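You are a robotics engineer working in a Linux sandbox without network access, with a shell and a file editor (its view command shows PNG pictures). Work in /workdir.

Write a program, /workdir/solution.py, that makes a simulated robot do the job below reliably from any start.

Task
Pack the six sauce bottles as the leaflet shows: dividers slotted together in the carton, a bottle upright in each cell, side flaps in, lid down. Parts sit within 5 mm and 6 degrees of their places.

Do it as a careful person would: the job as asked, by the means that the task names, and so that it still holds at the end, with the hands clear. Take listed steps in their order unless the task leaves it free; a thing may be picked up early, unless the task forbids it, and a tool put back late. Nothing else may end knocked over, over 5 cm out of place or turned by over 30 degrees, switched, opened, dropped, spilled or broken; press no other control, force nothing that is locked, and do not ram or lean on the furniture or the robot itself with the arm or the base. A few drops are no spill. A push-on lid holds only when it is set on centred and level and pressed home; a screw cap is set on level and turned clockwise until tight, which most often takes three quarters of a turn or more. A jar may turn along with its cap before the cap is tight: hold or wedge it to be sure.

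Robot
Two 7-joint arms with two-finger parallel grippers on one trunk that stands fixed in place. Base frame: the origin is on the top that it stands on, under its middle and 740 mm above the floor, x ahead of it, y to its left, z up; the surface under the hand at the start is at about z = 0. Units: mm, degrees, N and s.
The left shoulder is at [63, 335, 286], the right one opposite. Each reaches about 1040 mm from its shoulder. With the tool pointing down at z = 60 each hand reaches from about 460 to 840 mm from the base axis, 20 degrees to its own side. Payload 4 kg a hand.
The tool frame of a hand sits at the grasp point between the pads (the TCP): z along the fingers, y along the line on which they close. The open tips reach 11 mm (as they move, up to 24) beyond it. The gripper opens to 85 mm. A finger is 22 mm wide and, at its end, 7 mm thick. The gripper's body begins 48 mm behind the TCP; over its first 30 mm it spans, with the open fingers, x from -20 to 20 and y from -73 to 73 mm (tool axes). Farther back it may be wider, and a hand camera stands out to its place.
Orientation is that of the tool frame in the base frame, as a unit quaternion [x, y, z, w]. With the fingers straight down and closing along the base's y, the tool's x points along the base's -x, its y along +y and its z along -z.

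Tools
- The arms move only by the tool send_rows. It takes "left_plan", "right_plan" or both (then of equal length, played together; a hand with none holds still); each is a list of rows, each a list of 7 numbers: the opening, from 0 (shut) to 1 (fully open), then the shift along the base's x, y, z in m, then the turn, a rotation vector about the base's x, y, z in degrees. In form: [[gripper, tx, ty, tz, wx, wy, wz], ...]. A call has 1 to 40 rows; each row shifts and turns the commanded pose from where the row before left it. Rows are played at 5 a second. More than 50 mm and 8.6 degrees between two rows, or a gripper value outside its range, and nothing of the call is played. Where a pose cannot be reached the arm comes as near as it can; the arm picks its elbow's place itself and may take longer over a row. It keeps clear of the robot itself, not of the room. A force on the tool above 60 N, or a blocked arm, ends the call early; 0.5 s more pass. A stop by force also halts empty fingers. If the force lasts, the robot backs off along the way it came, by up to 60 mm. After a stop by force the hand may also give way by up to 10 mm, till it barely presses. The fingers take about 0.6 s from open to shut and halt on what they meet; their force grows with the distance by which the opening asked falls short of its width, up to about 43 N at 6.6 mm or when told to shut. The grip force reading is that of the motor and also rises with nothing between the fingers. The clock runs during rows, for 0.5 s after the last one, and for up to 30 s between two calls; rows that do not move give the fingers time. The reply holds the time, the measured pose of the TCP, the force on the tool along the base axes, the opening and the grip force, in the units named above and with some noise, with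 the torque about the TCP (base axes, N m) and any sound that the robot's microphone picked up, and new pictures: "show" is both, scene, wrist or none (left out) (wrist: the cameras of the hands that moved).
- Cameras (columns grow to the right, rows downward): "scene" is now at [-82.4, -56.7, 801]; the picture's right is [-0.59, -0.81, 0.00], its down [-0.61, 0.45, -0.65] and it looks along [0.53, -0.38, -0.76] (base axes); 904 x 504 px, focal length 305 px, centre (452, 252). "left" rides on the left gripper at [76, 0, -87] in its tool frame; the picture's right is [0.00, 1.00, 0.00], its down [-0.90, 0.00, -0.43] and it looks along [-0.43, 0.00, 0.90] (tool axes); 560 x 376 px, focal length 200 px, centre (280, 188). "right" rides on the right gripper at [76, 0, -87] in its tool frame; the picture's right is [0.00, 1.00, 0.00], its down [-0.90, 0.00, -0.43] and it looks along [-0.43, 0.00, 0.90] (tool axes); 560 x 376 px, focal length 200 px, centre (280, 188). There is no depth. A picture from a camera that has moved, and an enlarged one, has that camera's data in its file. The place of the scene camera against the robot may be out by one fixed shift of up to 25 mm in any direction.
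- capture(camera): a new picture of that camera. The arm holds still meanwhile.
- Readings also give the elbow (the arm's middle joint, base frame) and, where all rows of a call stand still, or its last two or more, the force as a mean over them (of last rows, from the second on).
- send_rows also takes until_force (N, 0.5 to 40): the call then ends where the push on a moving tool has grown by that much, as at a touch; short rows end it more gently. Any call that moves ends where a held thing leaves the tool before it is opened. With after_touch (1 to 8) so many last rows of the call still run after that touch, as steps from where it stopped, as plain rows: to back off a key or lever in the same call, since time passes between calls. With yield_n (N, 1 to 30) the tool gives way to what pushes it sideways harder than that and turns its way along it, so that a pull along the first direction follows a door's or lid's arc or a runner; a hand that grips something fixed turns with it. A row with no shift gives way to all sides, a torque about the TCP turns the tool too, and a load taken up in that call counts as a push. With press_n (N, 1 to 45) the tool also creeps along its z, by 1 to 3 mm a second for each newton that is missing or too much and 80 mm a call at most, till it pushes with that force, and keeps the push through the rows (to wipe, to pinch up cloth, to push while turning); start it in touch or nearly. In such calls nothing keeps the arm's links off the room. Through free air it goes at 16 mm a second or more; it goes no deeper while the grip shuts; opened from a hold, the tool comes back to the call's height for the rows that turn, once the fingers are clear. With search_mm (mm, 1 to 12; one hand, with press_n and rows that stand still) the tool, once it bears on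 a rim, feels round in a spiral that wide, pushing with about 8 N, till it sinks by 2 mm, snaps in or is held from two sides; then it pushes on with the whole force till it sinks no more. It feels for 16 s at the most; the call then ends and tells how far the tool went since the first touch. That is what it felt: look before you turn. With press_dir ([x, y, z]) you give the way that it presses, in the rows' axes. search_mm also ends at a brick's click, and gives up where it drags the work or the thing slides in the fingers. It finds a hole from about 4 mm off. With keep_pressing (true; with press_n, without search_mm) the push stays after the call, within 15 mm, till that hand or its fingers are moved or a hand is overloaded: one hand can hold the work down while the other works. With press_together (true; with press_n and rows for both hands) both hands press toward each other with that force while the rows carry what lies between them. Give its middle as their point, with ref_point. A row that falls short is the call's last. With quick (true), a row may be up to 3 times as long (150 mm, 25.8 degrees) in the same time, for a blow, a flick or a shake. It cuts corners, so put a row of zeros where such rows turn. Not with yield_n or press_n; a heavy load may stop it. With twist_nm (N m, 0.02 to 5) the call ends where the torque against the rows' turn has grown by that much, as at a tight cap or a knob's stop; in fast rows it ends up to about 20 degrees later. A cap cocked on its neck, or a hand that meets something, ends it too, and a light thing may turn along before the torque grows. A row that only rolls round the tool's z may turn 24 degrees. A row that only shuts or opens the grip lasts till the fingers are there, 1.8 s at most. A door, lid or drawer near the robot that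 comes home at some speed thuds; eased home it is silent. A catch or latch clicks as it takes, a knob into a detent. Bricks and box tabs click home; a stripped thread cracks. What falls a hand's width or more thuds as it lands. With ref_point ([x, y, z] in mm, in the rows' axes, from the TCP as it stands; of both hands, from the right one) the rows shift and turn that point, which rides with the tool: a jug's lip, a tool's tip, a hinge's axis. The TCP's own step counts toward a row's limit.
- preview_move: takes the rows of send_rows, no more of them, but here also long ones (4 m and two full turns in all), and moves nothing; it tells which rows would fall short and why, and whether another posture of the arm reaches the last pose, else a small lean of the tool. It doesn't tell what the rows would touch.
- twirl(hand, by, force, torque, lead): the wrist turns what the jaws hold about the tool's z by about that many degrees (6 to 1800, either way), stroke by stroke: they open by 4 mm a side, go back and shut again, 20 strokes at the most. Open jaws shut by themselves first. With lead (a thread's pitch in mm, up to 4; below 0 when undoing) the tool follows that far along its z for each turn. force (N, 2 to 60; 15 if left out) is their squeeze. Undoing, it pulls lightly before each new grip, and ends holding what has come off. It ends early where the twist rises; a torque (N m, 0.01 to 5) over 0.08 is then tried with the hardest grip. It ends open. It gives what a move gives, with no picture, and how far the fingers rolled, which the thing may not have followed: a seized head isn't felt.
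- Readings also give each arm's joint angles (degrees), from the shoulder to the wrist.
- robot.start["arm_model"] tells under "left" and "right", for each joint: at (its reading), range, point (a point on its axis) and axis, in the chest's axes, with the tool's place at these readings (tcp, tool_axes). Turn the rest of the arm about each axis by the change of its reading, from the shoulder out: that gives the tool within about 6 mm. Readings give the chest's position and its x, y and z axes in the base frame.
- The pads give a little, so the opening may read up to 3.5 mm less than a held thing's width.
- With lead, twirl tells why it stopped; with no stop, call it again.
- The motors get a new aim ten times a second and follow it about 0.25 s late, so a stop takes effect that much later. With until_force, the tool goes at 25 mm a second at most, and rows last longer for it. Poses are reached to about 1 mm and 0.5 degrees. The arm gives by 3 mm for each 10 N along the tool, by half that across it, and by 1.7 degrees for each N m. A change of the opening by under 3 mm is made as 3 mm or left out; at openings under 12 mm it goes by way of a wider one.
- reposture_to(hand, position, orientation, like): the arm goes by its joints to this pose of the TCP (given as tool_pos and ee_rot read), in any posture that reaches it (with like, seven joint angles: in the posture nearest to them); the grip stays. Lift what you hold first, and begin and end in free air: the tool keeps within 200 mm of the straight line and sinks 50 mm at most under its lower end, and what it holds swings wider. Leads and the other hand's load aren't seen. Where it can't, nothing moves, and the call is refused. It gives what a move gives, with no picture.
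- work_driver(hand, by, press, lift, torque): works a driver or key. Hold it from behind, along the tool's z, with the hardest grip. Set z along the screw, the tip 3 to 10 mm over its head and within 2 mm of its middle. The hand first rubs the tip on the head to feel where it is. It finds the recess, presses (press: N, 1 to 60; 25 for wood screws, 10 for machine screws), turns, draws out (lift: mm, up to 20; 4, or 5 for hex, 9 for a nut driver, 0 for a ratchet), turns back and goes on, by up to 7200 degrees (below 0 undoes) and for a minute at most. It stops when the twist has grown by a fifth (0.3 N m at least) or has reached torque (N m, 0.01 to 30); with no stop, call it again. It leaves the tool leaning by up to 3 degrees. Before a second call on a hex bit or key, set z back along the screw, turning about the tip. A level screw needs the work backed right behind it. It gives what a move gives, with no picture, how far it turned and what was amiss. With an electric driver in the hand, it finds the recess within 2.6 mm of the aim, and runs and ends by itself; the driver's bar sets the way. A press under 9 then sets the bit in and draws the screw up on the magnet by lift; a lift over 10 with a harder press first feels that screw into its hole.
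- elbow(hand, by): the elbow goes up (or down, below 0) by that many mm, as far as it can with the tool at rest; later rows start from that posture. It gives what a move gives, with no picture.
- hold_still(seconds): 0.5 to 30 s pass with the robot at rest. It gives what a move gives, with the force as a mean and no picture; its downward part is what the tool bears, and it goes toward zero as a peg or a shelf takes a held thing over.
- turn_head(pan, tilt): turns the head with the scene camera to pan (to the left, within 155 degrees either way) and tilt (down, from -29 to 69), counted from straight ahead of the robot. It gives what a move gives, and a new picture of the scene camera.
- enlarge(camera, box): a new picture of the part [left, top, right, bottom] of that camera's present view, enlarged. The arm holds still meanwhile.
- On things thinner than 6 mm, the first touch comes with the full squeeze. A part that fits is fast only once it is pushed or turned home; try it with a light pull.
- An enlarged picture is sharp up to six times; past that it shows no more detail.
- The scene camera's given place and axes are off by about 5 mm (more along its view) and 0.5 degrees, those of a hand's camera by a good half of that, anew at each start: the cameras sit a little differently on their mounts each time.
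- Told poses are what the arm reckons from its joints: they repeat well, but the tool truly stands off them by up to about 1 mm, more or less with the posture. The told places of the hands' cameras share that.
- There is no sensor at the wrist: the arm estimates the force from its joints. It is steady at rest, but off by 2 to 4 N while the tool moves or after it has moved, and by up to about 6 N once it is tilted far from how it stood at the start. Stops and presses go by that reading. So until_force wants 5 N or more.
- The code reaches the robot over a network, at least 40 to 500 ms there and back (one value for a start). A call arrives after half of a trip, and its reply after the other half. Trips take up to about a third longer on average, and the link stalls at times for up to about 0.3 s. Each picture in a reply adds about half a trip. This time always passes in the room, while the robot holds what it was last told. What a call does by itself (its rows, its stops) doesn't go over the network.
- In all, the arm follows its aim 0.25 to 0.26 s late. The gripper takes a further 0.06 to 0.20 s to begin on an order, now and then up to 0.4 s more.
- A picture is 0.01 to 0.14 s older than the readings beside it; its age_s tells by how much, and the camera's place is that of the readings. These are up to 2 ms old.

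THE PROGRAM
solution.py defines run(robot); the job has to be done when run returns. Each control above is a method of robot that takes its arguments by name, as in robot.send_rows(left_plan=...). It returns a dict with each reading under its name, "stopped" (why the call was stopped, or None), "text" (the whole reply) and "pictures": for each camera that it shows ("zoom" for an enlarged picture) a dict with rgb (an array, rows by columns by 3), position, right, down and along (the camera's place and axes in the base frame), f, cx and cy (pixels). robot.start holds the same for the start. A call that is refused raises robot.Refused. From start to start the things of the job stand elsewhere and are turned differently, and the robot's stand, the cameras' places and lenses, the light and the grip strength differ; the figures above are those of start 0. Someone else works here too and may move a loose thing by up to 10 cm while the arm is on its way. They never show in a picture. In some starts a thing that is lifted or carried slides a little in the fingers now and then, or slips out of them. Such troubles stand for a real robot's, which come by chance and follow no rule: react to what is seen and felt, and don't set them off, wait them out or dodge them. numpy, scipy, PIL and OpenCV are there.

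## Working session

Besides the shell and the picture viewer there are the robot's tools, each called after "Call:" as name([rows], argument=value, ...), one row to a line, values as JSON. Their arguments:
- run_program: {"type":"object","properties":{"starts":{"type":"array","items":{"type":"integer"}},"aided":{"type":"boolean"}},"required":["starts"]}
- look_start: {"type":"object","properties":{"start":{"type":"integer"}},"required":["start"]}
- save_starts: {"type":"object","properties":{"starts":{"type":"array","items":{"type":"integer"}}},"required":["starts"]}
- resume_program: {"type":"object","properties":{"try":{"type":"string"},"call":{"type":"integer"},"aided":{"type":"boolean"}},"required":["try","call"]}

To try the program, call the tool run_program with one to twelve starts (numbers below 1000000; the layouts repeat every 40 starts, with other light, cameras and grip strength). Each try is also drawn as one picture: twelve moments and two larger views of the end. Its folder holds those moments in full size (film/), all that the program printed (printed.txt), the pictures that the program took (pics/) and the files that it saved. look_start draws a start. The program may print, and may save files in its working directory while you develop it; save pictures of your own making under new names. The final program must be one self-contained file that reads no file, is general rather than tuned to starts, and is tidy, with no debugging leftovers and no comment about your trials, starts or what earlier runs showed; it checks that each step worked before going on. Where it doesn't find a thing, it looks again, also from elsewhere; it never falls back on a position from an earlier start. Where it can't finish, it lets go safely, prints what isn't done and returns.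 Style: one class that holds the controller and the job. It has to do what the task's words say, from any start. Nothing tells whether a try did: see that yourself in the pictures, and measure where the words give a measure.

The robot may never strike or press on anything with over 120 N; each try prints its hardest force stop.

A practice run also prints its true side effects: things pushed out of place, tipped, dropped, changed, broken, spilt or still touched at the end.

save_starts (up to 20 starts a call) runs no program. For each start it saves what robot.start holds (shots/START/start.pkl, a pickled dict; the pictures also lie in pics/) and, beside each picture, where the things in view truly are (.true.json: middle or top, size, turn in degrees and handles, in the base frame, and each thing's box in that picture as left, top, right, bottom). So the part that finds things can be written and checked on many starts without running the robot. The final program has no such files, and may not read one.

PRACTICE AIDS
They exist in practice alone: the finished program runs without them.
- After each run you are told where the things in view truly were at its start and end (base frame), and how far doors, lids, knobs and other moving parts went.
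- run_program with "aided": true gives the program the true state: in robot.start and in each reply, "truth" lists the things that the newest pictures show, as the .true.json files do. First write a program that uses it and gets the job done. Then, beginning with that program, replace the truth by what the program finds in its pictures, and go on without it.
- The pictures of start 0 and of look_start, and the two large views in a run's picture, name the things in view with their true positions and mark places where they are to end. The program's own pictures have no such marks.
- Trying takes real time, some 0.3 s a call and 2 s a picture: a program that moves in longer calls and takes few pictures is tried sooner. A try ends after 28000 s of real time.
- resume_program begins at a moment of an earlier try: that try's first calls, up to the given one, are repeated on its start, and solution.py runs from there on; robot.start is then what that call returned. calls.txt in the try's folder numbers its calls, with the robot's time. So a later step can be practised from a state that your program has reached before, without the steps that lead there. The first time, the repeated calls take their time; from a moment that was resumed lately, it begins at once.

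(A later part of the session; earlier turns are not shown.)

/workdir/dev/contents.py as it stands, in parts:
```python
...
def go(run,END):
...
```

Call:
run_program(starts=[480,481,482,483,484,485,486,487,488,489,490,491])

```text
start 480: the program ran to its end; ended at 1062 s after 474 calls; force stops 0; side effects: none; picture: runs/057_start480/film.png
truly, at the start (base frame, mm): bottle carton middle [350.0, -521.0, 57.0], turned 84.0 degrees; long divider middle [378.0, -753.0, 50.0], turned -151.0 degrees; short divider middle [356.0, -713.0, 50.0], turned -151.0 degrees; short divider middle [334.0, -674.0, 50.0], turned -151.0 degrees; sauce bottle middle [506.0, -402.0, 52.0], turned -105.0 degrees; sauce bottle middle [458.0, -301.0, 52.0], turned 161.0 degrees; sauce bottle middle [363.0, -368.0, 52.0], turned -24.0 degrees; sauce bottle middle [147.0, -417.0, 52.0], turned 158.0 degrees; sauce bottle middle [505.0, -559.0, 52.0], turned -124.0 degrees; sauce bottle middle [453.0, -231.0, 52.0], turned 1.0 degrees; bottle carton lid middle [271.0, -512.0, 169.0], turned to 112.0 degrees (shut 0.0, open 170.0); bottle carton first side flap middle [339.0, -618.0, 132.0], turned to 118.0 degrees (shut 0.0, open 170.0); leaflet middle [98.0, -732.0, 133.0], turned 105.0 degrees; orange t-shirt middle [340.0, 86.0, 28.0], its own corners (two of the hem, then the upper outer ends) [[403.0, 68.0, 2.0], [374.0, 155.0, 2.0], [344.0, 182.0, 1.0], [384.0, 4.0, 1.0]], the middle of its top edge [240.0, 107.0, 2.0], 20% lying open; bottle carton second side flap middle [361.0, -424.0, 132.0], turned to 118.0 degrees (shut 0.0, open 170.0); divider rest middle [356.0, -713.0, 12.0], turned 119.0 degrees
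truly, at the end (base frame, mm): bottle carton middle [359.0, -520.0, 57.0], turned 84.0 degrees; sauce bottle middle [382.0, -580.0, 55.0], turned 143.0 degrees; sauce bottle middle [394.0, -466.0, 55.0], turned 96.0 degrees; sauce bottle middle [330.0, -517.0, 55.0], turned -105.0 degrees; sauce bottle middle [326.0, -573.0, 55.0], turned 174.0 degrees; sauce bottle middle [336.0, -459.0, 55.0], turned 109.0 degrees; sauce bottle middle [389.0, -525.0, 55.0], turned -21.0 degrees; bottle carton second side flap middle [366.0, -456.0, 112.0], turned to 0.5 degrees (shut 0.0, open 170.0); bottle carton lid middle [359.0, -520.0, 116.0], turned to 0.0 degrees (shut 0.0, open 170.0)
truly, parts that move: bottle carton lid turns from 0 (shut) to 170 (open) degrees: 112 at the start, -0 to 134.7 on the way, 0 at the end; bottle carton first side flap turns from 0 (shut) to 170 (open) degrees: 118 at the start, -0 to 119 on the way, 0.5 at the end; bottle carton second side flap turns from 0 (shut) to 170 (open) degrees: 118 at the start, -0 to 119 on the way, 0.5 at the end
Setback: a part slipped out of the fingers
The bottles are packed, the side flaps are in and the lid is down.

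start 481: the program ran to its end; ended at 820 s after 378 calls; force stops 0; side effects: none; picture: runs/057_start481/film.png
truly, at the start (base frame, mm): bottle carton middle [331.0, -539.0, 57.0], turned 69.0 degrees; long divider middle [382.0, -814.0, 50.0], turned 176.0 degrees; short divider middle [385.0, -769.0, 50.0], turned 176.0 degrees; short divider middle [389.0, -724.0, 50.0], turned 176.0 degrees; sauce bottle middle [515.0, -466.0, 52.0], turned 150.0 degrees; sauce bottle middle [493.0, -296.0, 52.0], turned 61.0 degrees; sauce bottle middle [194.0, -582.0, 52.0], turned -8.0 degrees; sauce bottle middle [213.0, -148.0, 52.0], turned -172.0 degrees; sauce bottle middle [475.0, -188.0, 52.0], turned -112.0 degrees; sauce bottle middle [340.0, -331.0, 52.0], turned 166.0 degrees; bottle carton first side flap middle [297.0, -630.0, 132.0], turned to 118.0 degrees (shut 0.0, open 170.0); bottle carton lid middle [256.0, -510.0, 169.0], turned to 112.0 degrees (shut 0.0, open 170.0); leaflet middle [47.0, -687.0, 133.0], turned 91.0 degrees; bottle carton second side flap middle [365.0, -447.0, 132.0], turned to 118.0 degrees (shut 0.0, open 170.0); orange t-shirt middle [340.0, 86.0, 28.0], its own corners (two of the hem, then the upper outer ends) [[403.0, 68.0, 2.0], [374.0, 155.0, 2.0], [344.0, 182.0, 1.0], [384.0, 4.0, 1.0]], the middle of its top edge [240.0, 107.0, 2.0], 20% lying open; divider rest middle [385.0, -769.0, 12.0], turned 86.0 degrees
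truly, at the end (base frame, mm): bottle carton middle [338.0, -540.0, 57.0], turned 70.0 degrees; sauce bottle middle [292.0, -583.0, 55.0], turned 100.0 degrees; sauce bottle middle [365.0, -551.0, 55.0], turned 41.0 degrees; sauce bottle middle [330.0, -476.0, 55.0], turned 63.0 degrees; sauce bottle middle [385.0, -496.0, 55.0], turned 85.0 degrees; bottle carton lid middle [338.0, -540.0, 116.0], turned to 0.0 degrees (shut 0.0, open 170.0)
truly, parts that move: bottle carton first side flap turns from 0 (shut) to 170 (open) degrees: 118 at the start, 0.2 to 119 on the way, 0.5 at the end; bottle carton lid turns from 0 (shut) to 170 (open) degrees: 112 at the start, -0 to 134.8 on the way, 0 at the end; bottle carton second side flap turns from 0 (shut) to 170 (open) degrees: 118 at the start, 0.5 to 119 on the way, 0.5 at the end
The bottles are packed, the side flaps are in and the lid is down.

start 482: the program ran to its end; ended at 819 s after 381 calls; force stops 0; side effects: none; picture: runs/057_start482/film.png
truly, at the start (base frame, mm): bottle carton middle [309.0, -532.0, 57.0], turned 79.0 degrees; long divider middle [227.0, -778.0, 50.0], turned 172.0 degrees; short divider middle [234.0, -733.0, 50.0], turned 172.0 degrees; short divider middle [240.0, -688.0, 50.0], turned 172.0 degrees; sauce bottle middle [428.0, -362.0, 52.0], turned -29.0 degrees; sauce bottle middle [358.0, -175.0, 52.0], turned 59.0 degrees; sauce bottle middle [494.0, -270.0, 52.0], turned -58.0 degrees; sauce bottle middle [159.0, -273.0, 52.0], turned 34.0 degrees; sauce bottle middle [329.0, -347.0, 52.0], turned -178.0 degrees; sauce bottle middle [240.0, -266.0, 52.0], turned 149.0 degrees; leaflet middle [22.0, -629.0, 133.0], turned 92.0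 degrees; bottle carton first side flap middle [290.0, -627.0, 132.0], turned to 118.0 degrees (shut 0.0, open 170.0); divider rest middle [234.0, -733.0, 12.0], turned 82.0 degrees; bottle carton lid middle [230.0, -516.0, 169.0], turned to 112.0 degrees (shut 0.0, open 170.0); orange t-shirt middle [290.0, 136.0, 28.0], its own corners (two of the hem, then the upper outer ends) [[353.0, 118.0, 2.0], [324.0, 205.0, 2.0], [294.0, 232.0, 1.0], [334.0, 54.0, 1.0]], the middle of its top edge [190.0, 157.0, 2.0], 20% lying open
truly, at the end (base frame, mm): bottle carton middle [319.0, -533.0, 57.0], turned 78.0 degrees; sauce bottle middle [302.0, -470.0, 55.0], turned -176.0 degrees; sauce bottle middle [338.0, -597.0, 55.0], turned -105.0 degrees; sauce bottle middle [279.0, -584.0, 55.0], turned -145.0 degrees; sauce bottle middle [348.0, -540.0, 55.0], turned 169.0 degrees; bottle carton lid middle [319.0, -533.0, 116.0], turned to 0.0 degrees (shut 0.0, open 170.0)
truly, parts that move: bottle carton first side flap turns from 0 (shut) to 170 (open) degrees: 118 at the start, 0.5 to 118.6 on the way, 0.5 at the end; bottle carton lid turns from 0 (shut) to 170 (open) degrees: 112 at the start, -0 to 134.8 on the way, 0 at the end; bottle carton second side flap turns from 0 (shut) to 170 (open) degrees: 118 at the start, 0.3 to 118.6 on the way, 0.5 at the end
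The bottles are packed, the side flaps are in and the lid is down.

start 483: the program ran to its end; ended at 832 s after 382 calls; force stops 0; side effects: none; picture: runs/057_start483/film.png
truly, at the start (base frame, mm): bottle carton middle [232.0, -500.0, 57.0], turned 93.0 degrees; long divider middle [303.0, -739.0, 50.0], turned 168.0 degrees; short divider middle [312.0, -695.0, 50.0], turned 168.0 degrees; short divider middle [321.0, -651.0, 50.0], turned 168.0 degrees; sauce bottle middle [345.0, -245.0, 52.0], turned -122.0 degrees; sauce bottle middle [88.0, -432.0, 52.0], turned -44.0 degrees; sauce bottle middle [244.0, -301.0, 52.0], turned 163.0 degrees; sauce bottle middle [250.0, -176.0, 52.0], turned 37.0 degrees; sauce bottle middle [369.0, -393.0, 52.0], turned -94.0 degrees; sauce bottle middle [-49.0, -330.0, 52.0], turned 67.0 degrees; bottle carton lid middle [152.0, -505.0, 169.0], turned to 112.0 degrees (shut 0.0, open 170.0); bottle carton first side flap middle [237.0, -598.0, 132.0], turned to 118.0 degrees (shut 0.0, open 170.0); leaflet middle [-4.0, -733.0, 133.0], turned 96.0 degrees; bottle carton second side flap middle [226.0, -403.0, 132.0], turned to 118.0 degrees (shut 0.0, open 170.0); divider rest middle [312.0, -695.0, 12.0], turned 78.0 degrees
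truly, at the end (base frame, mm): bottle carton middle [236.0, -502.0, 57.0], turned 93.0 degrees; sauce bottle middle [204.0, -446.0, 55.0], turned -104.0 degrees; sauce bottle middle [265.0, -500.0, 55.0], turned 121.0 degrees; sauce bottle middle [269.0, -558.0, 55.0], turned -126.0 degrees; sauce bottle middle [209.0, -561.0, 55.0], turned -121.0 degrees; bottle carton lid middle [236.0, -502.0, 116.0], turned to 0.0 degrees (shut 0.0, open 170.0); bottle carton second side flap middle [233.0, -438.0, 112.0], turned to 0.5 degrees (shut 0.0, open 170.0)
truly, parts that move: bottle carton lid turns from 0 (shut) to 170 (open) degrees: 112 at the start, -0 to 135.3 on the way, 0 at the end; bottle carton first side flap turns from 0 (shut) to 170 (open) degrees: 118 at the start, 0.5 to 118.7 on the way, 0.5 at the end; bottle carton second side flap turns from 0 (shut) to 170 (open) degrees: 118 at the start, 0.5 to 118.8 on the way, 0.5 at the end
The bottles are packed, the side flaps are in and the lid is down.

start 484: the program ran to its end; ended at 809 s after 384 calls; force stops 0; side effects: none; picture: runs/057_start484/film.png
truly, at the start (base frame, mm): bottle carton middle [315.0, -416.0, 57.0], turned 99.0 degrees; long divider middle [435.0, -739.0, 50.0], turned -165.0 degrees; short divider middle [423.0, -696.0, 50.0], turned -165.0 degrees; short divider middle [411.0, -652.0, 50.0], turned -165.0 degrees; sauce bottle middle [367.0, -237.0, 52.0], turned 16.0 degrees; sauce bottle middle [444.0, -303.0, 52.0], turned 113.0 degrees; sauce bottle middle [272.0, -90.0, 52.0], turned 54.0 degrees; sauce bottle middle [496.0, -482.0, 52.0], turned 162.0 degrees; sauce bottle middle [437.0, -391.0, 52.0], turned -112.0 degrees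; sauce bottle middle [217.0, -265.0, 52.0], turned 114.0 degrees; bottle carton first side flap middle [331.0, -512.0, 132.0], turned to 118.0 degrees (shut 0.0, open 170.0); bottle carton lid middle [237.0, -428.0, 169.0], turned to 112.0 degrees (shut 0.0, open 170.0); bottle carton second side flap middle [300.0, -319.0, 132.0], turned to 118.0 degrees (shut 0.0, open 170.0); divider rest middle [423.0, -696.0, 12.0], turned 105.0 degrees; orange t-shirt middle [290.0, 136.0, 28.0], its own corners (two of the hem, then the upper outer ends) [[353.0, 118.0, 2.0], [324.0, 205.0, 2.0], [294.0, 232.0, 1.0], [334.0, 54.0, 1.0]], the middle of its top edge [190.0, 157.0, 2.0], 20% lying open
truly, at the end (base frame, mm): bottle carton middle [325.0, -416.0, 57.0], turned 99.0 degrees; sauce bottle middle [354.0, -412.0, 55.0], turned -5.0 degrees; sauce bottle middle [289.0, -363.0, 55.0], turned 152.0 degrees; sauce bottle middle [304.0, -476.0, 55.0], turned 126.0 degrees; sauce bottle middle [364.0, -468.0, 55.0], turned 151.0 degrees; bottle carton lid middle [325.0, -416.0, 116.0], turned to 0.0 degrees (shut 0.0, open 170.0); bottle carton second side flap middle [315.0, -352.0, 112.0], turned to 0.5 degrees (shut 0.0, open 170.0)
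truly, parts that move: bottle carton first side flap turns from 0 (shut) to 170 (open) degrees: 118 at the start, 0.5 to 119.2 on the way, 0.5 at the end; bottle carton lid turns from 0 (shut) to 170 (open) degrees: 112 at the start, -0 to 134.5 on the way, 0 at the end; bottle carton second side flap turns from 0 (shut) to 170 (open) degrees: 118 at the start, 0.5 to 119.2 on the way, 0.5 at the end
The bottles are packed, the side flaps are in and the lid is down.

start 485: the program ran to its end; ended at 839 s after 379 calls; force stops 0; side effects: none; picture: runs/057_start485/film.png
truly, at the start (base frame, mm): bottle carton middle [456.0, -476.0, 57.0], turned 179.0 degrees; long divider middle [366.0, -757.0, 50.0], turned 156.0 degrees; short divider middle [383.0, -715.0, 50.0], turned 156.0 degrees; short divider middle [401.0, -674.0, 50.0], turned 156.0 degrees; sauce bottle middle [471.0, -240.0, 52.0], turned 80.0 degrees; sauce bottle middle [499.0, -356.0, 52.0], turned 82.0 degrees; sauce bottle middle [357.0, -301.0, 52.0], turned -146.0 degrees; sauce bottle middle [280.0, -422.0, 52.0], turned 173.0 degrees; sauce bottle middle [377.0, -223.0, 52.0], turned 4.0 degrees; sauce bottle middle [284.0, -78.0, 52.0], turned -23.0 degrees; bottle carton lid middle [454.0, -556.0, 169.0], turned to 112.0 degrees (shut 0.0, open 170.0); bottle carton second side flap middle [358.0, -474.0, 132.0], turned to 118.0 degrees (shut 0.0, open 170.0); bottle carton first side flap middle [553.0, -479.0, 132.0], turned to 118.0 degrees (shut 0.0, open 170.0); divider rest middle [383.0, -715.0, 12.0], turned 66.0 degrees; leaflet middle [94.0, -681.0, 133.0], turned 77.0 degrees; orange t-shirt middle [340.0, 186.0, 28.0], its own corners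 (two of the hem, then the upper outer ends) [[403.0, 168.0, 2.0], [374.0, 255.0, 2.0], [344.0, 282.0, 1.0], [384.0, 104.0, 1.0]], the middle of its top edge [240.0, 207.0, 2.0], 20% lying open
truly, at the end (base frame, mm): bottle carton middle [457.0, -472.0, 57.0], turned 178.0 degrees; sauce bottle middle [399.0, -499.0, 55.0], turned 2.0 degrees; sauce bottle middle [513.0, -501.0, 55.0], turned 111.0 degrees; sauce bottle middle [515.0, -445.0, 55.0], turned 179.0 degrees; sauce bottle middle [458.0, -499.0, 55.0], turned -83.0 degrees; sauce bottle middle [400.0, -442.0, 55.0], turned 18.0 degrees; sauce bottle middle [458.0, -443.0, 55.0], turned -114.0 degrees; bottle carton lid middle [457.0, -472.0, 116.0], turned to 0.0 degrees (shut 0.0, open 170.0); bottle carton second side flap middle [393.0, -470.0, 112.0], turned to 0.5 degrees (shut 0.0, open 170.0); bottle carton first side flap middle [522.0, -474.0, 112.0], turned to 0.5 degrees (shut 0.0, open 170.0)
truly, parts that move: bottle carton lid turns from 0 (shut) to 170 (open) degrees: 112 at the start, -0 to 134.9 on the way, 0 at the end; bottle carton second side flap turns from 0 (shut) to 170 (open) degrees: 118 at the start, 0.5 to 118.8 on the way, 0.5 at the end; bottle carton first side flap turns from 0 (shut) to 170 (open) degrees: 118 at the start, 0.5 to 118.8 on the way, 0.5 at the end
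The bottles are packed, the side flaps are in and the lid is down.

start 486: the program ran to its end; ended at 835 s after 387 calls; force stops 0; side effects: none; picture: runs/057_start486/film.png
truly, at the start (base frame, mm): bottle carton middle [388.0, -383.0, 57.0], turned -100.0 degrees; long divider middle [430.0, -637.0, 50.0], turned 149.0 degrees; short divider middle [453.0, -599.0, 50.0], turned 149.0 degrees; short divider middle [476.0, -560.0, 50.0], turned 149.0 degrees; sauce bottle middle [438.0, -219.0, 52.0], turned 153.0 degrees; sauce bottle middle [170.0, -269.0, 52.0], turned 145.0 degrees; sauce bottle middle [520.0, -301.0, 52.0], turned 138.0 degrees; sauce bottle middle [345.0, -174.0, 52.0], turned -17.0 degrees; sauce bottle middle [291.0, -578.0, 52.0], turned -110.0 degrees; sauce bottle middle [277.0, -73.0, 52.0], turned -73.0 degrees; bottle carton second side flap middle [371.0, -479.0, 132.0], turned to 118.0 degrees (shut 0.0, open 170.0); bottle carton lid middle [467.0, -397.0, 169.0], turned to 112.0 degrees (shut 0.0, open 170.0); bottle carton first side flap middle [405.0, -287.0, 132.0], turned to 118.0 degrees (shut 0.0, open 170.0); divider rest middle [453.0, -599.0, 12.0], turned 59.0 degrees; leaflet middle [104.0, -650.0, 133.0], turned 101.0 degrees; orange t-shirt middle [340.0, 186.0, 28.0], its own corners (two of the hem, then the upper outer ends) [[403.0, 168.0, 2.0], [374.0, 255.0, 2.0], [344.0, 282.0, 1.0], [384.0, 104.0, 1.0]], the middle of its top edge [240.0, 207.0, 2.0], 20% lying open
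truly, at the end (base frame, mm): bottle carton middle [380.0, -383.0, 57.0], turned -106.0 degrees; sauce bottle middle [393.0, -446.0, 55.0], turned 166.0 degrees; sauce bottle middle [423.0, -336.0, 55.0], turned -88.0 degrees; sauce bottle middle [368.0, -320.0, 55.0], turned -4.0 degrees; sauce bottle middle [337.0, -430.0, 55.0], turned 166.0 degrees; bottle carton lid middle [380.0, -383.0, 116.0], turned to 0.0 degrees (shut 0.0, open 170.0); bottle carton first side flap middle [398.0, -321.0, 112.0], turned to 0.5 degrees (shut 0.0, open 170.0)
truly, parts that move: bottle carton second side flap turns from 0 (shut) to 170 (open) degrees: 118 at the start, 0 to 118.6 on the way, 0.5 at the end; bottle carton lid turns from 0 (shut) to 170 (open) degrees: 112 at the start, -0 to 134.8 on the way, 0 at the end; bottle carton first side flap turns from 0 (shut) to 170 (open) degrees: 118 at the start, 0.5 to 118.6 on the way, 0.5 at the end
The bottles are packed, the side flaps are in and the lid is down.

start 487: the program ran to its end; ended at 814 s after 380 calls; force stops 0; side effects: none; picture: runs/057_start487/film.png
truly, at the start (base frame, mm): bottle carton middle [470.0, -491.0, 57.0], turned 28.0 degrees; long divider middle [294.0, -705.0, 50.0], turned 178.0 degrees; short divider middle [296.0, -660.0, 50.0], turned 178.0 degrees; short divider middle [298.0, -615.0, 50.0], turned 178.0 degrees; sauce bottle middle [547.0, -214.0, 52.0], turned -117.0 degrees; sauce bottle middle [370.0, -344.0, 52.0], turned -167.0 degrees; sauce bottle middle [542.0, -135.0, 52.0], turned -120.0 degrees; sauce bottle middle [255.0, -317.0, 52.0], turned 79.0 degrees; sauce bottle middle [242.0, -468.0, 52.0], turned -174.0 degrees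; sauce bottle middle [434.0, -67.0, 52.0], turned -151.0 degrees; leaflet middle [35.0, -632.0, 133.0], turned 85.0 degrees; bottle carton first side flap middle [384.0, -537.0, 132.0], turned to 118.0 degrees (shut 0.0, open 170.0); divider rest middle [296.0, -660.0, 12.0], turned 88.0 degrees; bottle carton lid middle [432.0, -421.0, 169.0], turned to 112.0 degrees (shut 0.0, open 170.0)
truly, at the end (base frame, mm): bottle carton middle [475.0, -499.0, 57.0], turned 29.0 degrees; short divider middle [499.0, -485.0, 45.0], turned 119.0 degrees; sauce bottle middle [512.0, -447.0, 55.0], turned 17.0 degrees; sauce bottle middle [488.0, -524.0, 55.0], turned 177.0 degrees; sauce bottle middle [411.0, -501.0, 55.0], turned -45.0 degrees; sauce bottle middle [460.0, -472.0, 55.0], turned 18.0 degrees; sauce bottle middle [436.0, -552.0, 55.0], turned -146.0 degrees; sauce bottle middle [541.0, -497.0, 55.0], turned -123.0 degrees; bottle carton lid middle [475.0, -499.0, 116.0], turned to 0.0 degrees (shut 0.0, open 170.0); bottle carton second side flap middle [531.0, -467.0, 112.0], turned to 0.5 degrees (shut 0.0, open 170.0)
truly, parts that move: bottle carton first side flap turns from 0 (shut) to 170 (open) degrees: 118 at the start, -0 to 119.2 on the way, 0.5 at the end; bottle carton lid turns from 0 (shut) to 170 (open) degrees: 112 at the start, -0 to 135 on the way, 0 at the end; bottle carton second side flap turns from 0 (shut) to 170 (open) degrees: 118 at the start, -0 to 119.2 on the way, 0.5 at the end
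The bottles are packed, the side flaps are in and the lid is down.

start 488: the program ran to its end; ended at 893 s after 377 calls; force stops 0; side effects: none; picture: runs/057_start488/film.png
truly, at the start (base frame, mm): bottle carton middle [341.0, -450.0, 57.0], turned 21.0 degrees; long divider middle [321.0, -784.0, 50.0], turned 160.0 degrees; short divider middle [336.0, -742.0, 50.0], turned 160.0 degrees; short divider middle [351.0, -699.0, 50.0], turned 160.0 degrees; sauce bottle middle [514.0, -502.0, 52.0], turned 80.0 degrees; sauce bottle middle [422.0, -269.0, 52.0], turned 84.0 degrees; sauce bottle middle [427.0, -193.0, 52.0], turned -129.0 degrees; sauce bottle middle [341.0, -184.0, 52.0], turned 0.0 degrees; sauce bottle middle [544.0, -331.0, 52.0], turned -72.0 degrees; sauce bottle middle [170.0, -327.0, 52.0], turned -166.0 degrees; bottle carton lid middle [312.0, -376.0, 169.0], turned to 112.0 degrees (shut 0.0, open 170.0); bottle carton first side flap middle [250.0, -486.0, 132.0], turned to 118.0 degrees (shut 0.0, open 170.0); bottle carton second side flap middle [432.0, -414.0, 132.0], turned to 118.0 degrees (shut 0.0, open 170.0); orange t-shirt middle [340.0, 86.0, 28.0], its own corners (two of the hem, then the upper outer ends) [[403.0, 68.0, 2.0], [374.0, 155.0, 2.0], [344.0, 182.0, 1.0], [384.0, 4.0, 1.0]], the middle of its top edge [240.0, 107.0, 2.0], 20% lying open; divider rest middle [336.0, -742.0, 12.0], turned 70.0 degrees; leaflet middle [65.0, -712.0, 133.0], turned 103.0 degrees
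truly, at the end (base frame, mm): bottle carton middle [346.0, -457.0, 57.0], turned 21.0 degrees; sauce bottle middle [390.0, -408.0, 55.0], turned 71.0 degrees; sauce bottle middle [355.0, -484.0, 55.0], turned 60.0 degrees; sauce bottle middle [413.0, -464.0, 55.0], turned -91.0 degrees; sauce bottle middle [305.0, -505.0, 55.0], turned -38.0 degrees; sauce bottle middle [282.0, -451.0, 55.0], turned 163.0 degrees; bottle carton lid middle [346.0, -457.0, 116.0], turned to 0.0 degrees (shut 0.0, open 170.0)
truly, parts that move: bottle carton lid turns from 0 (shut) to 170 (open) degrees: 112 at the start, -0 to 134.6 on the way, 0 at the end; bottle carton first side flap turns from 0 (shut) to 170 (open) degrees: 118 at the start, 0.5 to 119.3 on the way, 0.5 at the end; bottle carton second side flap turns from 0 (shut) to 170 (open) degrees: 118 at the start, 0.5 to 119.3 on the way, 0.5 at the end
The bottles are packed, the side flaps are in and the lid is down.

start 489: the program ran to its end; ended at 970 s after 425 calls; force stops 0; side effects: none; picture: runs/057_start489/film.png
truly, at the start (base frame, mm): bottle carton middle [225.0, 70.0, 57.0], turned -11.0 degrees; long divider middle [290.0, -432.0, 50.0], turned -144.0 degrees; short divider middle [264.0, -396.0, 50.0], turned -144.0 degrees; short divider middle [237.0, -360.0, 50.0], turned -144.0 degrees; sauce bottle middle [292.0, -124.0, 52.0], turned -19.0 degrees; sauce bottle middle [319.0, 248.0, 52.0], turned -5.0 degrees; sauce bottle middle [278.0, -223.0, 52.0], turned -15.0 degrees; sauce bottle middle [142.0, -74.0, 52.0], turned 129.0 degrees; sauce bottle middle [161.0, -209.0, 52.0], turned -86.0 degrees; sauce bottle middle [70.0, 192.0, 52.0], turned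 -13.0 degrees; bottle carton second side flap middle [321.0, 52.0, 132.0], turned to 118.0 degrees (shut 0.0, open 170.0); bottle carton lid middle [240.0, 149.0, 169.0], turned to 112.0 degrees (shut 0.0, open 170.0); divider rest middle [264.0, -396.0, 12.0], turned 126.0 degrees; bottle carton first side flap middle [129.0, 88.0, 132.0], turned to 118.0 degrees (shut 0.0, open 170.0)
truly, at the end (base frame, mm): bottle carton middle [224.0, 61.0, 57.0], turned -11.0 degrees; long divider middle [223.0, 61.0, 45.0], turned 169.0 degrees; short divider middle [195.0, 66.0, 45.0], turned 80.0 degrees; short divider middle [252.0, 56.0, 45.0], turned 80.0 degrees; sauce bottle middle [218.0, 32.0, 55.0], turned 21.0 degrees; sauce bottle middle [170.0, 99.0, 55.0], turned -31.0 degrees; sauce bottle middle [163.0, 44.0, 55.0], turned 95.0 degrees
truly, parts that move: bottle carton second side flap turns from 0 (shut) to 170 (open) degrees: 118 at the start, 0.1 to 119.1 on the way, 0.5 at the end; bottle carton lid turns from 0 (shut) to 170 (open) degrees: 112 at the start, -0 to 134.1 on the way, 0 at the end; bottle carton first side flap turns from 0 (shut) to 170 (open) degrees: 118 at the start, 0.5 to 119.3 on the way, 0.5 at the end
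Setback: a part slipped out of the fingers
The bottles are packed, the side flaps are in and the lid is down.

start 490: the program ran to its end; ended at 908 s after 380 calls; force stops 0; side effects: none; picture: runs/057_start490/film.png
truly, at the start (base frame, mm): bottle carton middle [257.0, -418.0, 57.0], turned -99.0 degrees; long divider middle [367.0, -649.0, 50.0], turned -173.0 degrees; short divider middle [362.0, -605.0, 50.0], turned -173.0 degrees; short divider middle [357.0, -560.0, 50.0], turned -173.0 degrees; sauce bottle middle [542.0, -394.0, 52.0], turned 114.0 degrees; sauce bottle middle [505.0, -289.0, 52.0], turned 145.0 degrees; sauce bottle middle [468.0, -482.0, 52.0], turned -8.0 degrees; sauce bottle middle [425.0, -94.0, 52.0], turned 45.0 degrees; sauce bottle middle [174.0, -241.0, 52.0], turned -25.0 degrees; sauce bottle middle [427.0, -237.0, 52.0], turned 93.0 degrees; bottle carton lid middle [336.0, -430.0, 169.0], turned to 112.0 degrees (shut 0.0, open 170.0); bottle carton second side flap middle [242.0, -514.0, 132.0], turned to 118.0 degrees (shut 0.0, open 170.0); divider rest middle [362.0, -605.0, 12.0], turned 97.0 degrees; bottle carton first side flap middle [272.0, -322.0, 132.0], turned to 118.0 degrees (shut 0.0, open 170.0); orange t-shirt middle [340.0, 186.0, 28.0], its own corners (two of the hem, then the upper outer ends) [[403.0, 168.0, 2.0], [374.0, 255.0, 2.0], [344.0, 282.0, 1.0], [384.0, 104.0, 1.0]], the middle of its top edge [240.0, 207.0, 2.0], 20% lying open; leaflet middle [36.0, -623.0, 133.0], turned 87.0 degrees
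truly, at the end (base frame, mm): bottle carton middle [249.0, -400.0, 57.0], turned -105.0 degrees; short divider middle [242.0, -427.0, 45.0], turned -15.0 degrees; sauce bottle middle [292.0, -353.0, 55.0], turned 144.0 degrees; sauce bottle middle [264.0, -463.0, 55.0], turned 85.0 degrees; sauce bottle middle [208.0, -449.0, 55.0], turned -37.0 degrees; sauce bottle middle [219.0, -394.0, 55.0], turned 46.0 degrees; sauce bottle middle [278.0, -407.0, 55.0], turned -116.0 degrees; bottle carton lid middle [249.0, -400.0, 116.0], turned to 0.0 degrees (shut 0.0, open 170.0); bottle carton first side flap middle [265.0, -338.0, 112.0], turned to 0.5 degrees (shut 0.0, open 170.0)
truly, parts that move: bottle carton lid turns from 0 (shut) to 170 (open) degrees: 112 at the start, -0 to 135.2 on the way, 0 at the end; bottle carton second side flap turns from 0 (shut) to 170 (open) degrees: 118 at the start, 0.5 to 118.6 on the way, 0.5 at the end; bottle carton first side flap turns from 0 (shut) to 170 (open) degrees: 118 at the start, -0 to 124.6 on the way, 0.5 at the end
The bottles are packed, the side flaps are in and the lid is down.

start 491: the program ran to its end; ended at 925 s after 380 calls; force stops 0; side effects: none; picture: runs/057_start491/film.png
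truly, at the start (base frame, mm): bottle carton middle [310.0, -325.0, 57.0], turned 84.0 degrees; long divider middle [427.0, -594.0, 50.0], turned 179.0 degrees; short divider middle [428.0, -549.0, 50.0], turned 179.0 degrees; short divider middle [429.0, -504.0, 50.0], turned 179.0 degrees; sauce bottle middle [493.0, -80.0, 52.0], turned -62.0 degrees; sauce bottle middle [458.0, -355.0, 52.0], turned 38.0 degrees; sauce bottle middle [242.0, -488.0, 52.0], turned 127.0 degrees; sauce bottle middle [244.0, 46.0, 52.0], turned -42.0 degrees; sauce bottle middle [489.0, -267.0, 52.0], turned 112.0 degrees; sauce bottle middle [51.0, -183.0, 52.0], turned 161.0 degrees; bottle carton first side flap middle [300.0, -422.0, 132.0], turned to 118.0 degrees (shut 0.0, open 170.0); bottle carton second side flap middle [320.0, -228.0, 132.0], turned to 118.0 degrees (shut 0.0, open 170.0); divider rest middle [428.0, -549.0, 12.0], turned 89.0 degrees; bottle carton lid middle [230.0, -316.0, 169.0], turned to 112.0 degrees (shut 0.0, open 170.0); leaflet middle [68.0, -627.0, 133.0], turned 91.0 degrees
truly, at the end (base frame, mm): bottle carton middle [316.0, -325.0, 57.0], turned 84.0 degrees; long divider middle [316.0, -325.0, 45.0], turned -96.0 degrees; short divider middle [314.0, -353.0, 45.0], turned 174.0 degrees; short divider middle [320.0, -297.0, 45.0], turned 174.0 degrees; sauce bottle middle [294.0, -265.0, 55.0], turned 116.0 degrees; sauce bottle middle [344.0, -327.0, 55.0], turned 2.0 degrees; sauce bottle middle [351.0, -270.0, 55.0], turned -168.0 degrees; sauce bottle middle [281.0, -379.0, 55.0], turned 31.0 degrees; bottle carton first side flap middle [309.0, -389.0, 112.0], turned to 0.5 degrees (shut 0.0, open 170.0); bottle carton lid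 middle [316.0, -325.0, 116.0], turned to 0.0 degrees (shut 0.0, open 170.0); bottle carton second side flap middle [323.0, -261.0, 112.0], turned to 0.5 degrees (shut 0.0, open 170.0)
truly, parts that move: bottle carton first side flap turns from 0 (shut) to 170 (open) degrees: 118 at the start, 0.2 to 119.3 on the way, 0.5 at the end; bottle carton second side flap turns from 0 (shut) to 170 (open) degrees: 118 at the start, 0.1 to 119.4 on the way, 0.5 at the end; bottle carton lid turns from 0 (shut) to 170 (open) degrees: 112 at the start, -0 to 136.1 on the way, 0 at the end
The bottles are packed, the side flaps are in and the lid is down.
```

```bash
cd /workdir; cmp solution.py dev/p3.py && echo same; wc -l solution.py; ls; ls dev | head -80; cat dev/contents.py
```

```text
same
1258 solution.py
dev
pics
runs
shots
solution.py
start0
aid1.py
aid2.py
aid3.py
base.py
chaos.py
col.py
cond.py
contents.py
contents_041.png
contents_042.png
contents_045.png
crop.py
d0.txt
d1.txt
depth.py
diag.py
dump.py
ed.py
fin.py
flex1.py
kin.py
layouts.py
lidh.py
m0.png
m12.png
m18.png
m24.png
m30.png
m36.png
m6.png
meas.py
mkhov.py
mkres.py
mkres2.py
mont.py
o.png
o2.png
o3.png
off.py
p1.py
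p2.py
p3.py
p3_before_flex.py
p3_flex.py
p3_v041.py
p3_v045.py
p3_v046.py
p3_v057.py
plantest.py
plantest2.py
plot.py
r1.txt
r2.txt
rtest.py
sheet.py
shiftsize.py
shove.py
slid.py
slide.py
slide2.py
stop.py
t.py
t2.py
t3.py
t4.py
t5.py
tab.py
v2.py
v3.py
v4.py
v5.py
v6.py
v7.py
v8.py
v9.py
vis.py
vt.py
import sys,glob,json,numpy as np,cv2
from scipy.spatial.transform import Rotation
import p3
END={400:(353,-522,83),401:(341,-538,69),402:(312,-531,79),403:(241,-503,93),404:(323,-416,100),405:(459,-471,178),406:(383,-384,-101),407:(473,-495,28),408:(345,-456,22),409:(226,62,-11),410:(265,-385,-99),411:(318,-326,83)}
class R:
    def capture(s,camera): return {'pictures':{'right':s.pic}}
def go(run,END):
  tiles=[]
  for s,c in END.items():
    fs=sorted(glob.glob(f'/workdir/runs/{run}_start{s}/pics/*_right.png'),key=lambda f:int(f.split('/')[-1].split('_')[0]))[-14:-11]
    b=p3.BottlePacker.__new__(p3.BottlePacker); b.robot=R(); b.load=None; b.mount=np.zeros(6); views=[]
    for f in fs:
        p=json.load(open(f[:-3]+'json')); p['rgb']=cv2.imread(f)[...,::-1].copy(); b.robot.pic=p
        C=np.eye(4); C[:3]=np.transpose([p[k] for k in('right','down','along','position')])
        M=np.eye(4); M[:3]=np.transpose([[0,1,0],[-.903,0,-.43],[-.43,0,.903],[76,0,-87]]); T=C@np.linalg.inv(M)
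        b.reading=dict(right_tool_pos=T[:3,3],right_ee_rot=Rotation.from_matrix(T[:3,:3]).as_quat(),right_width=34); views.append(b.look())
    b.carton,q=b.fit(views,b.carton_boxes,np.r_[c,112,118,118.],p3.CARTON_SPREAD,[],(12,8,4,2,2),True)
    print(s,'fit %.2f'%q,'bottles',*['%.1f'%np.linalg.norm(b.offset(views,k)) for k in p3.CELLS],'skews',b.skew(views,1),b.skew(views,2))
    k=1.6; g=np.mgrid[-100:100:1/k,-72:72:1/k,107:108].T[0]
    im=np.nan_to_num(b.sample(views[1],views[1].rgb,b.apply(b.standing(b.carton),g)))
    im=(255*(im/np.percentile(im,99.5)).clip(0,1)**.7).astype(np.uint8)[...,::-1].copy()
    for x,y in p3.CELLS: cv2.circle(im,(int((x+100)*k),int((y+72)*k)),int((12.5+5)*k),(0,255,0),1)
    cv2.putText(im,str(s),(4,16),0,.6,(255,255,0),2); tiles.append(im)
  while len(tiles)%4: tiles.append(tiles[0]*0)
  cv2.imwrite(f'contents_{run}.png',np.vstack([np.hstack(tiles[i:i+4]) for i in range(0,len(tiles),4)]))
if __name__=='__main__': go('041',END)
```

```bash
cd /workdir/dev; python3 -c "
import contents
contents.go('057',{480:(359,-520,84), 481:(338,-540,70), 482:(319,-533,78), 483:(236,-502,93), 484:(325,-416,99), 485:(457,-472,178), 486:(380,-383,-106), 487:(475,-499,29), 488:(346,-457,21), 489:(224,61,-11), 490:(249,-400,-105), 491:(316,-325,84)})
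"; cat ../runs/057_start480/printed.txt; cat ../runs/057_start489/printed.txt
```

```text
480 fit 0.85 bottles 2.7 0.0 0.5 1.1 0.5 1.4 skews 0 0
481 fit 0.90 bottles 2.1 1.1 0.7 1.0 1.1 0.7 skews 0 -1
482 fit 0.87 bottles 0.5 0.5 1.6 2.5 2.1 1.1 skews 0 0
483 fit 0.84 bottles 0.7 0.7 1.1 2.9 2.2 1.1 skews 0 0
484 fit 0.97 bottles 1.6 2.2 0.7 0.7 1.6 1.6 skews 1 -1
485 fit 0.94 bottles 2.1 1.1 2.9 1.1 1.1 0.7 skews 1 -1
486 fit 0.92 bottles 1.6 1.1 2.7 1.6 1.8 1.4 skews 0 0
487 fit 0.93 bottles 1.6 1.6 1.1 2.2 1.6 0.5 skews -1 0
488 fit 0.98 bottles 1.4 0.5 1.5 3.5 2.2 1.1 skews 1 -2
489 fit 0.96 bottles 2.9 2.5 1.0 1.1 1.8 0.5 skews 0 1
490 fit 0.63 bottles 1.4 2.2 1.8 2.2 2.2 1.4 skews 1 -1
491 fit 0.96 bottles 1.0 0.7 1.6 1.6 0.0 1.8 skews 0 0
Setback: a part slipped out of the fingers
The bottles are packed, the side flaps are in and the lid is down.
Setback: a part slipped out of the fingers
The bottles are packed, the side flaps are in and the lid is down.
```

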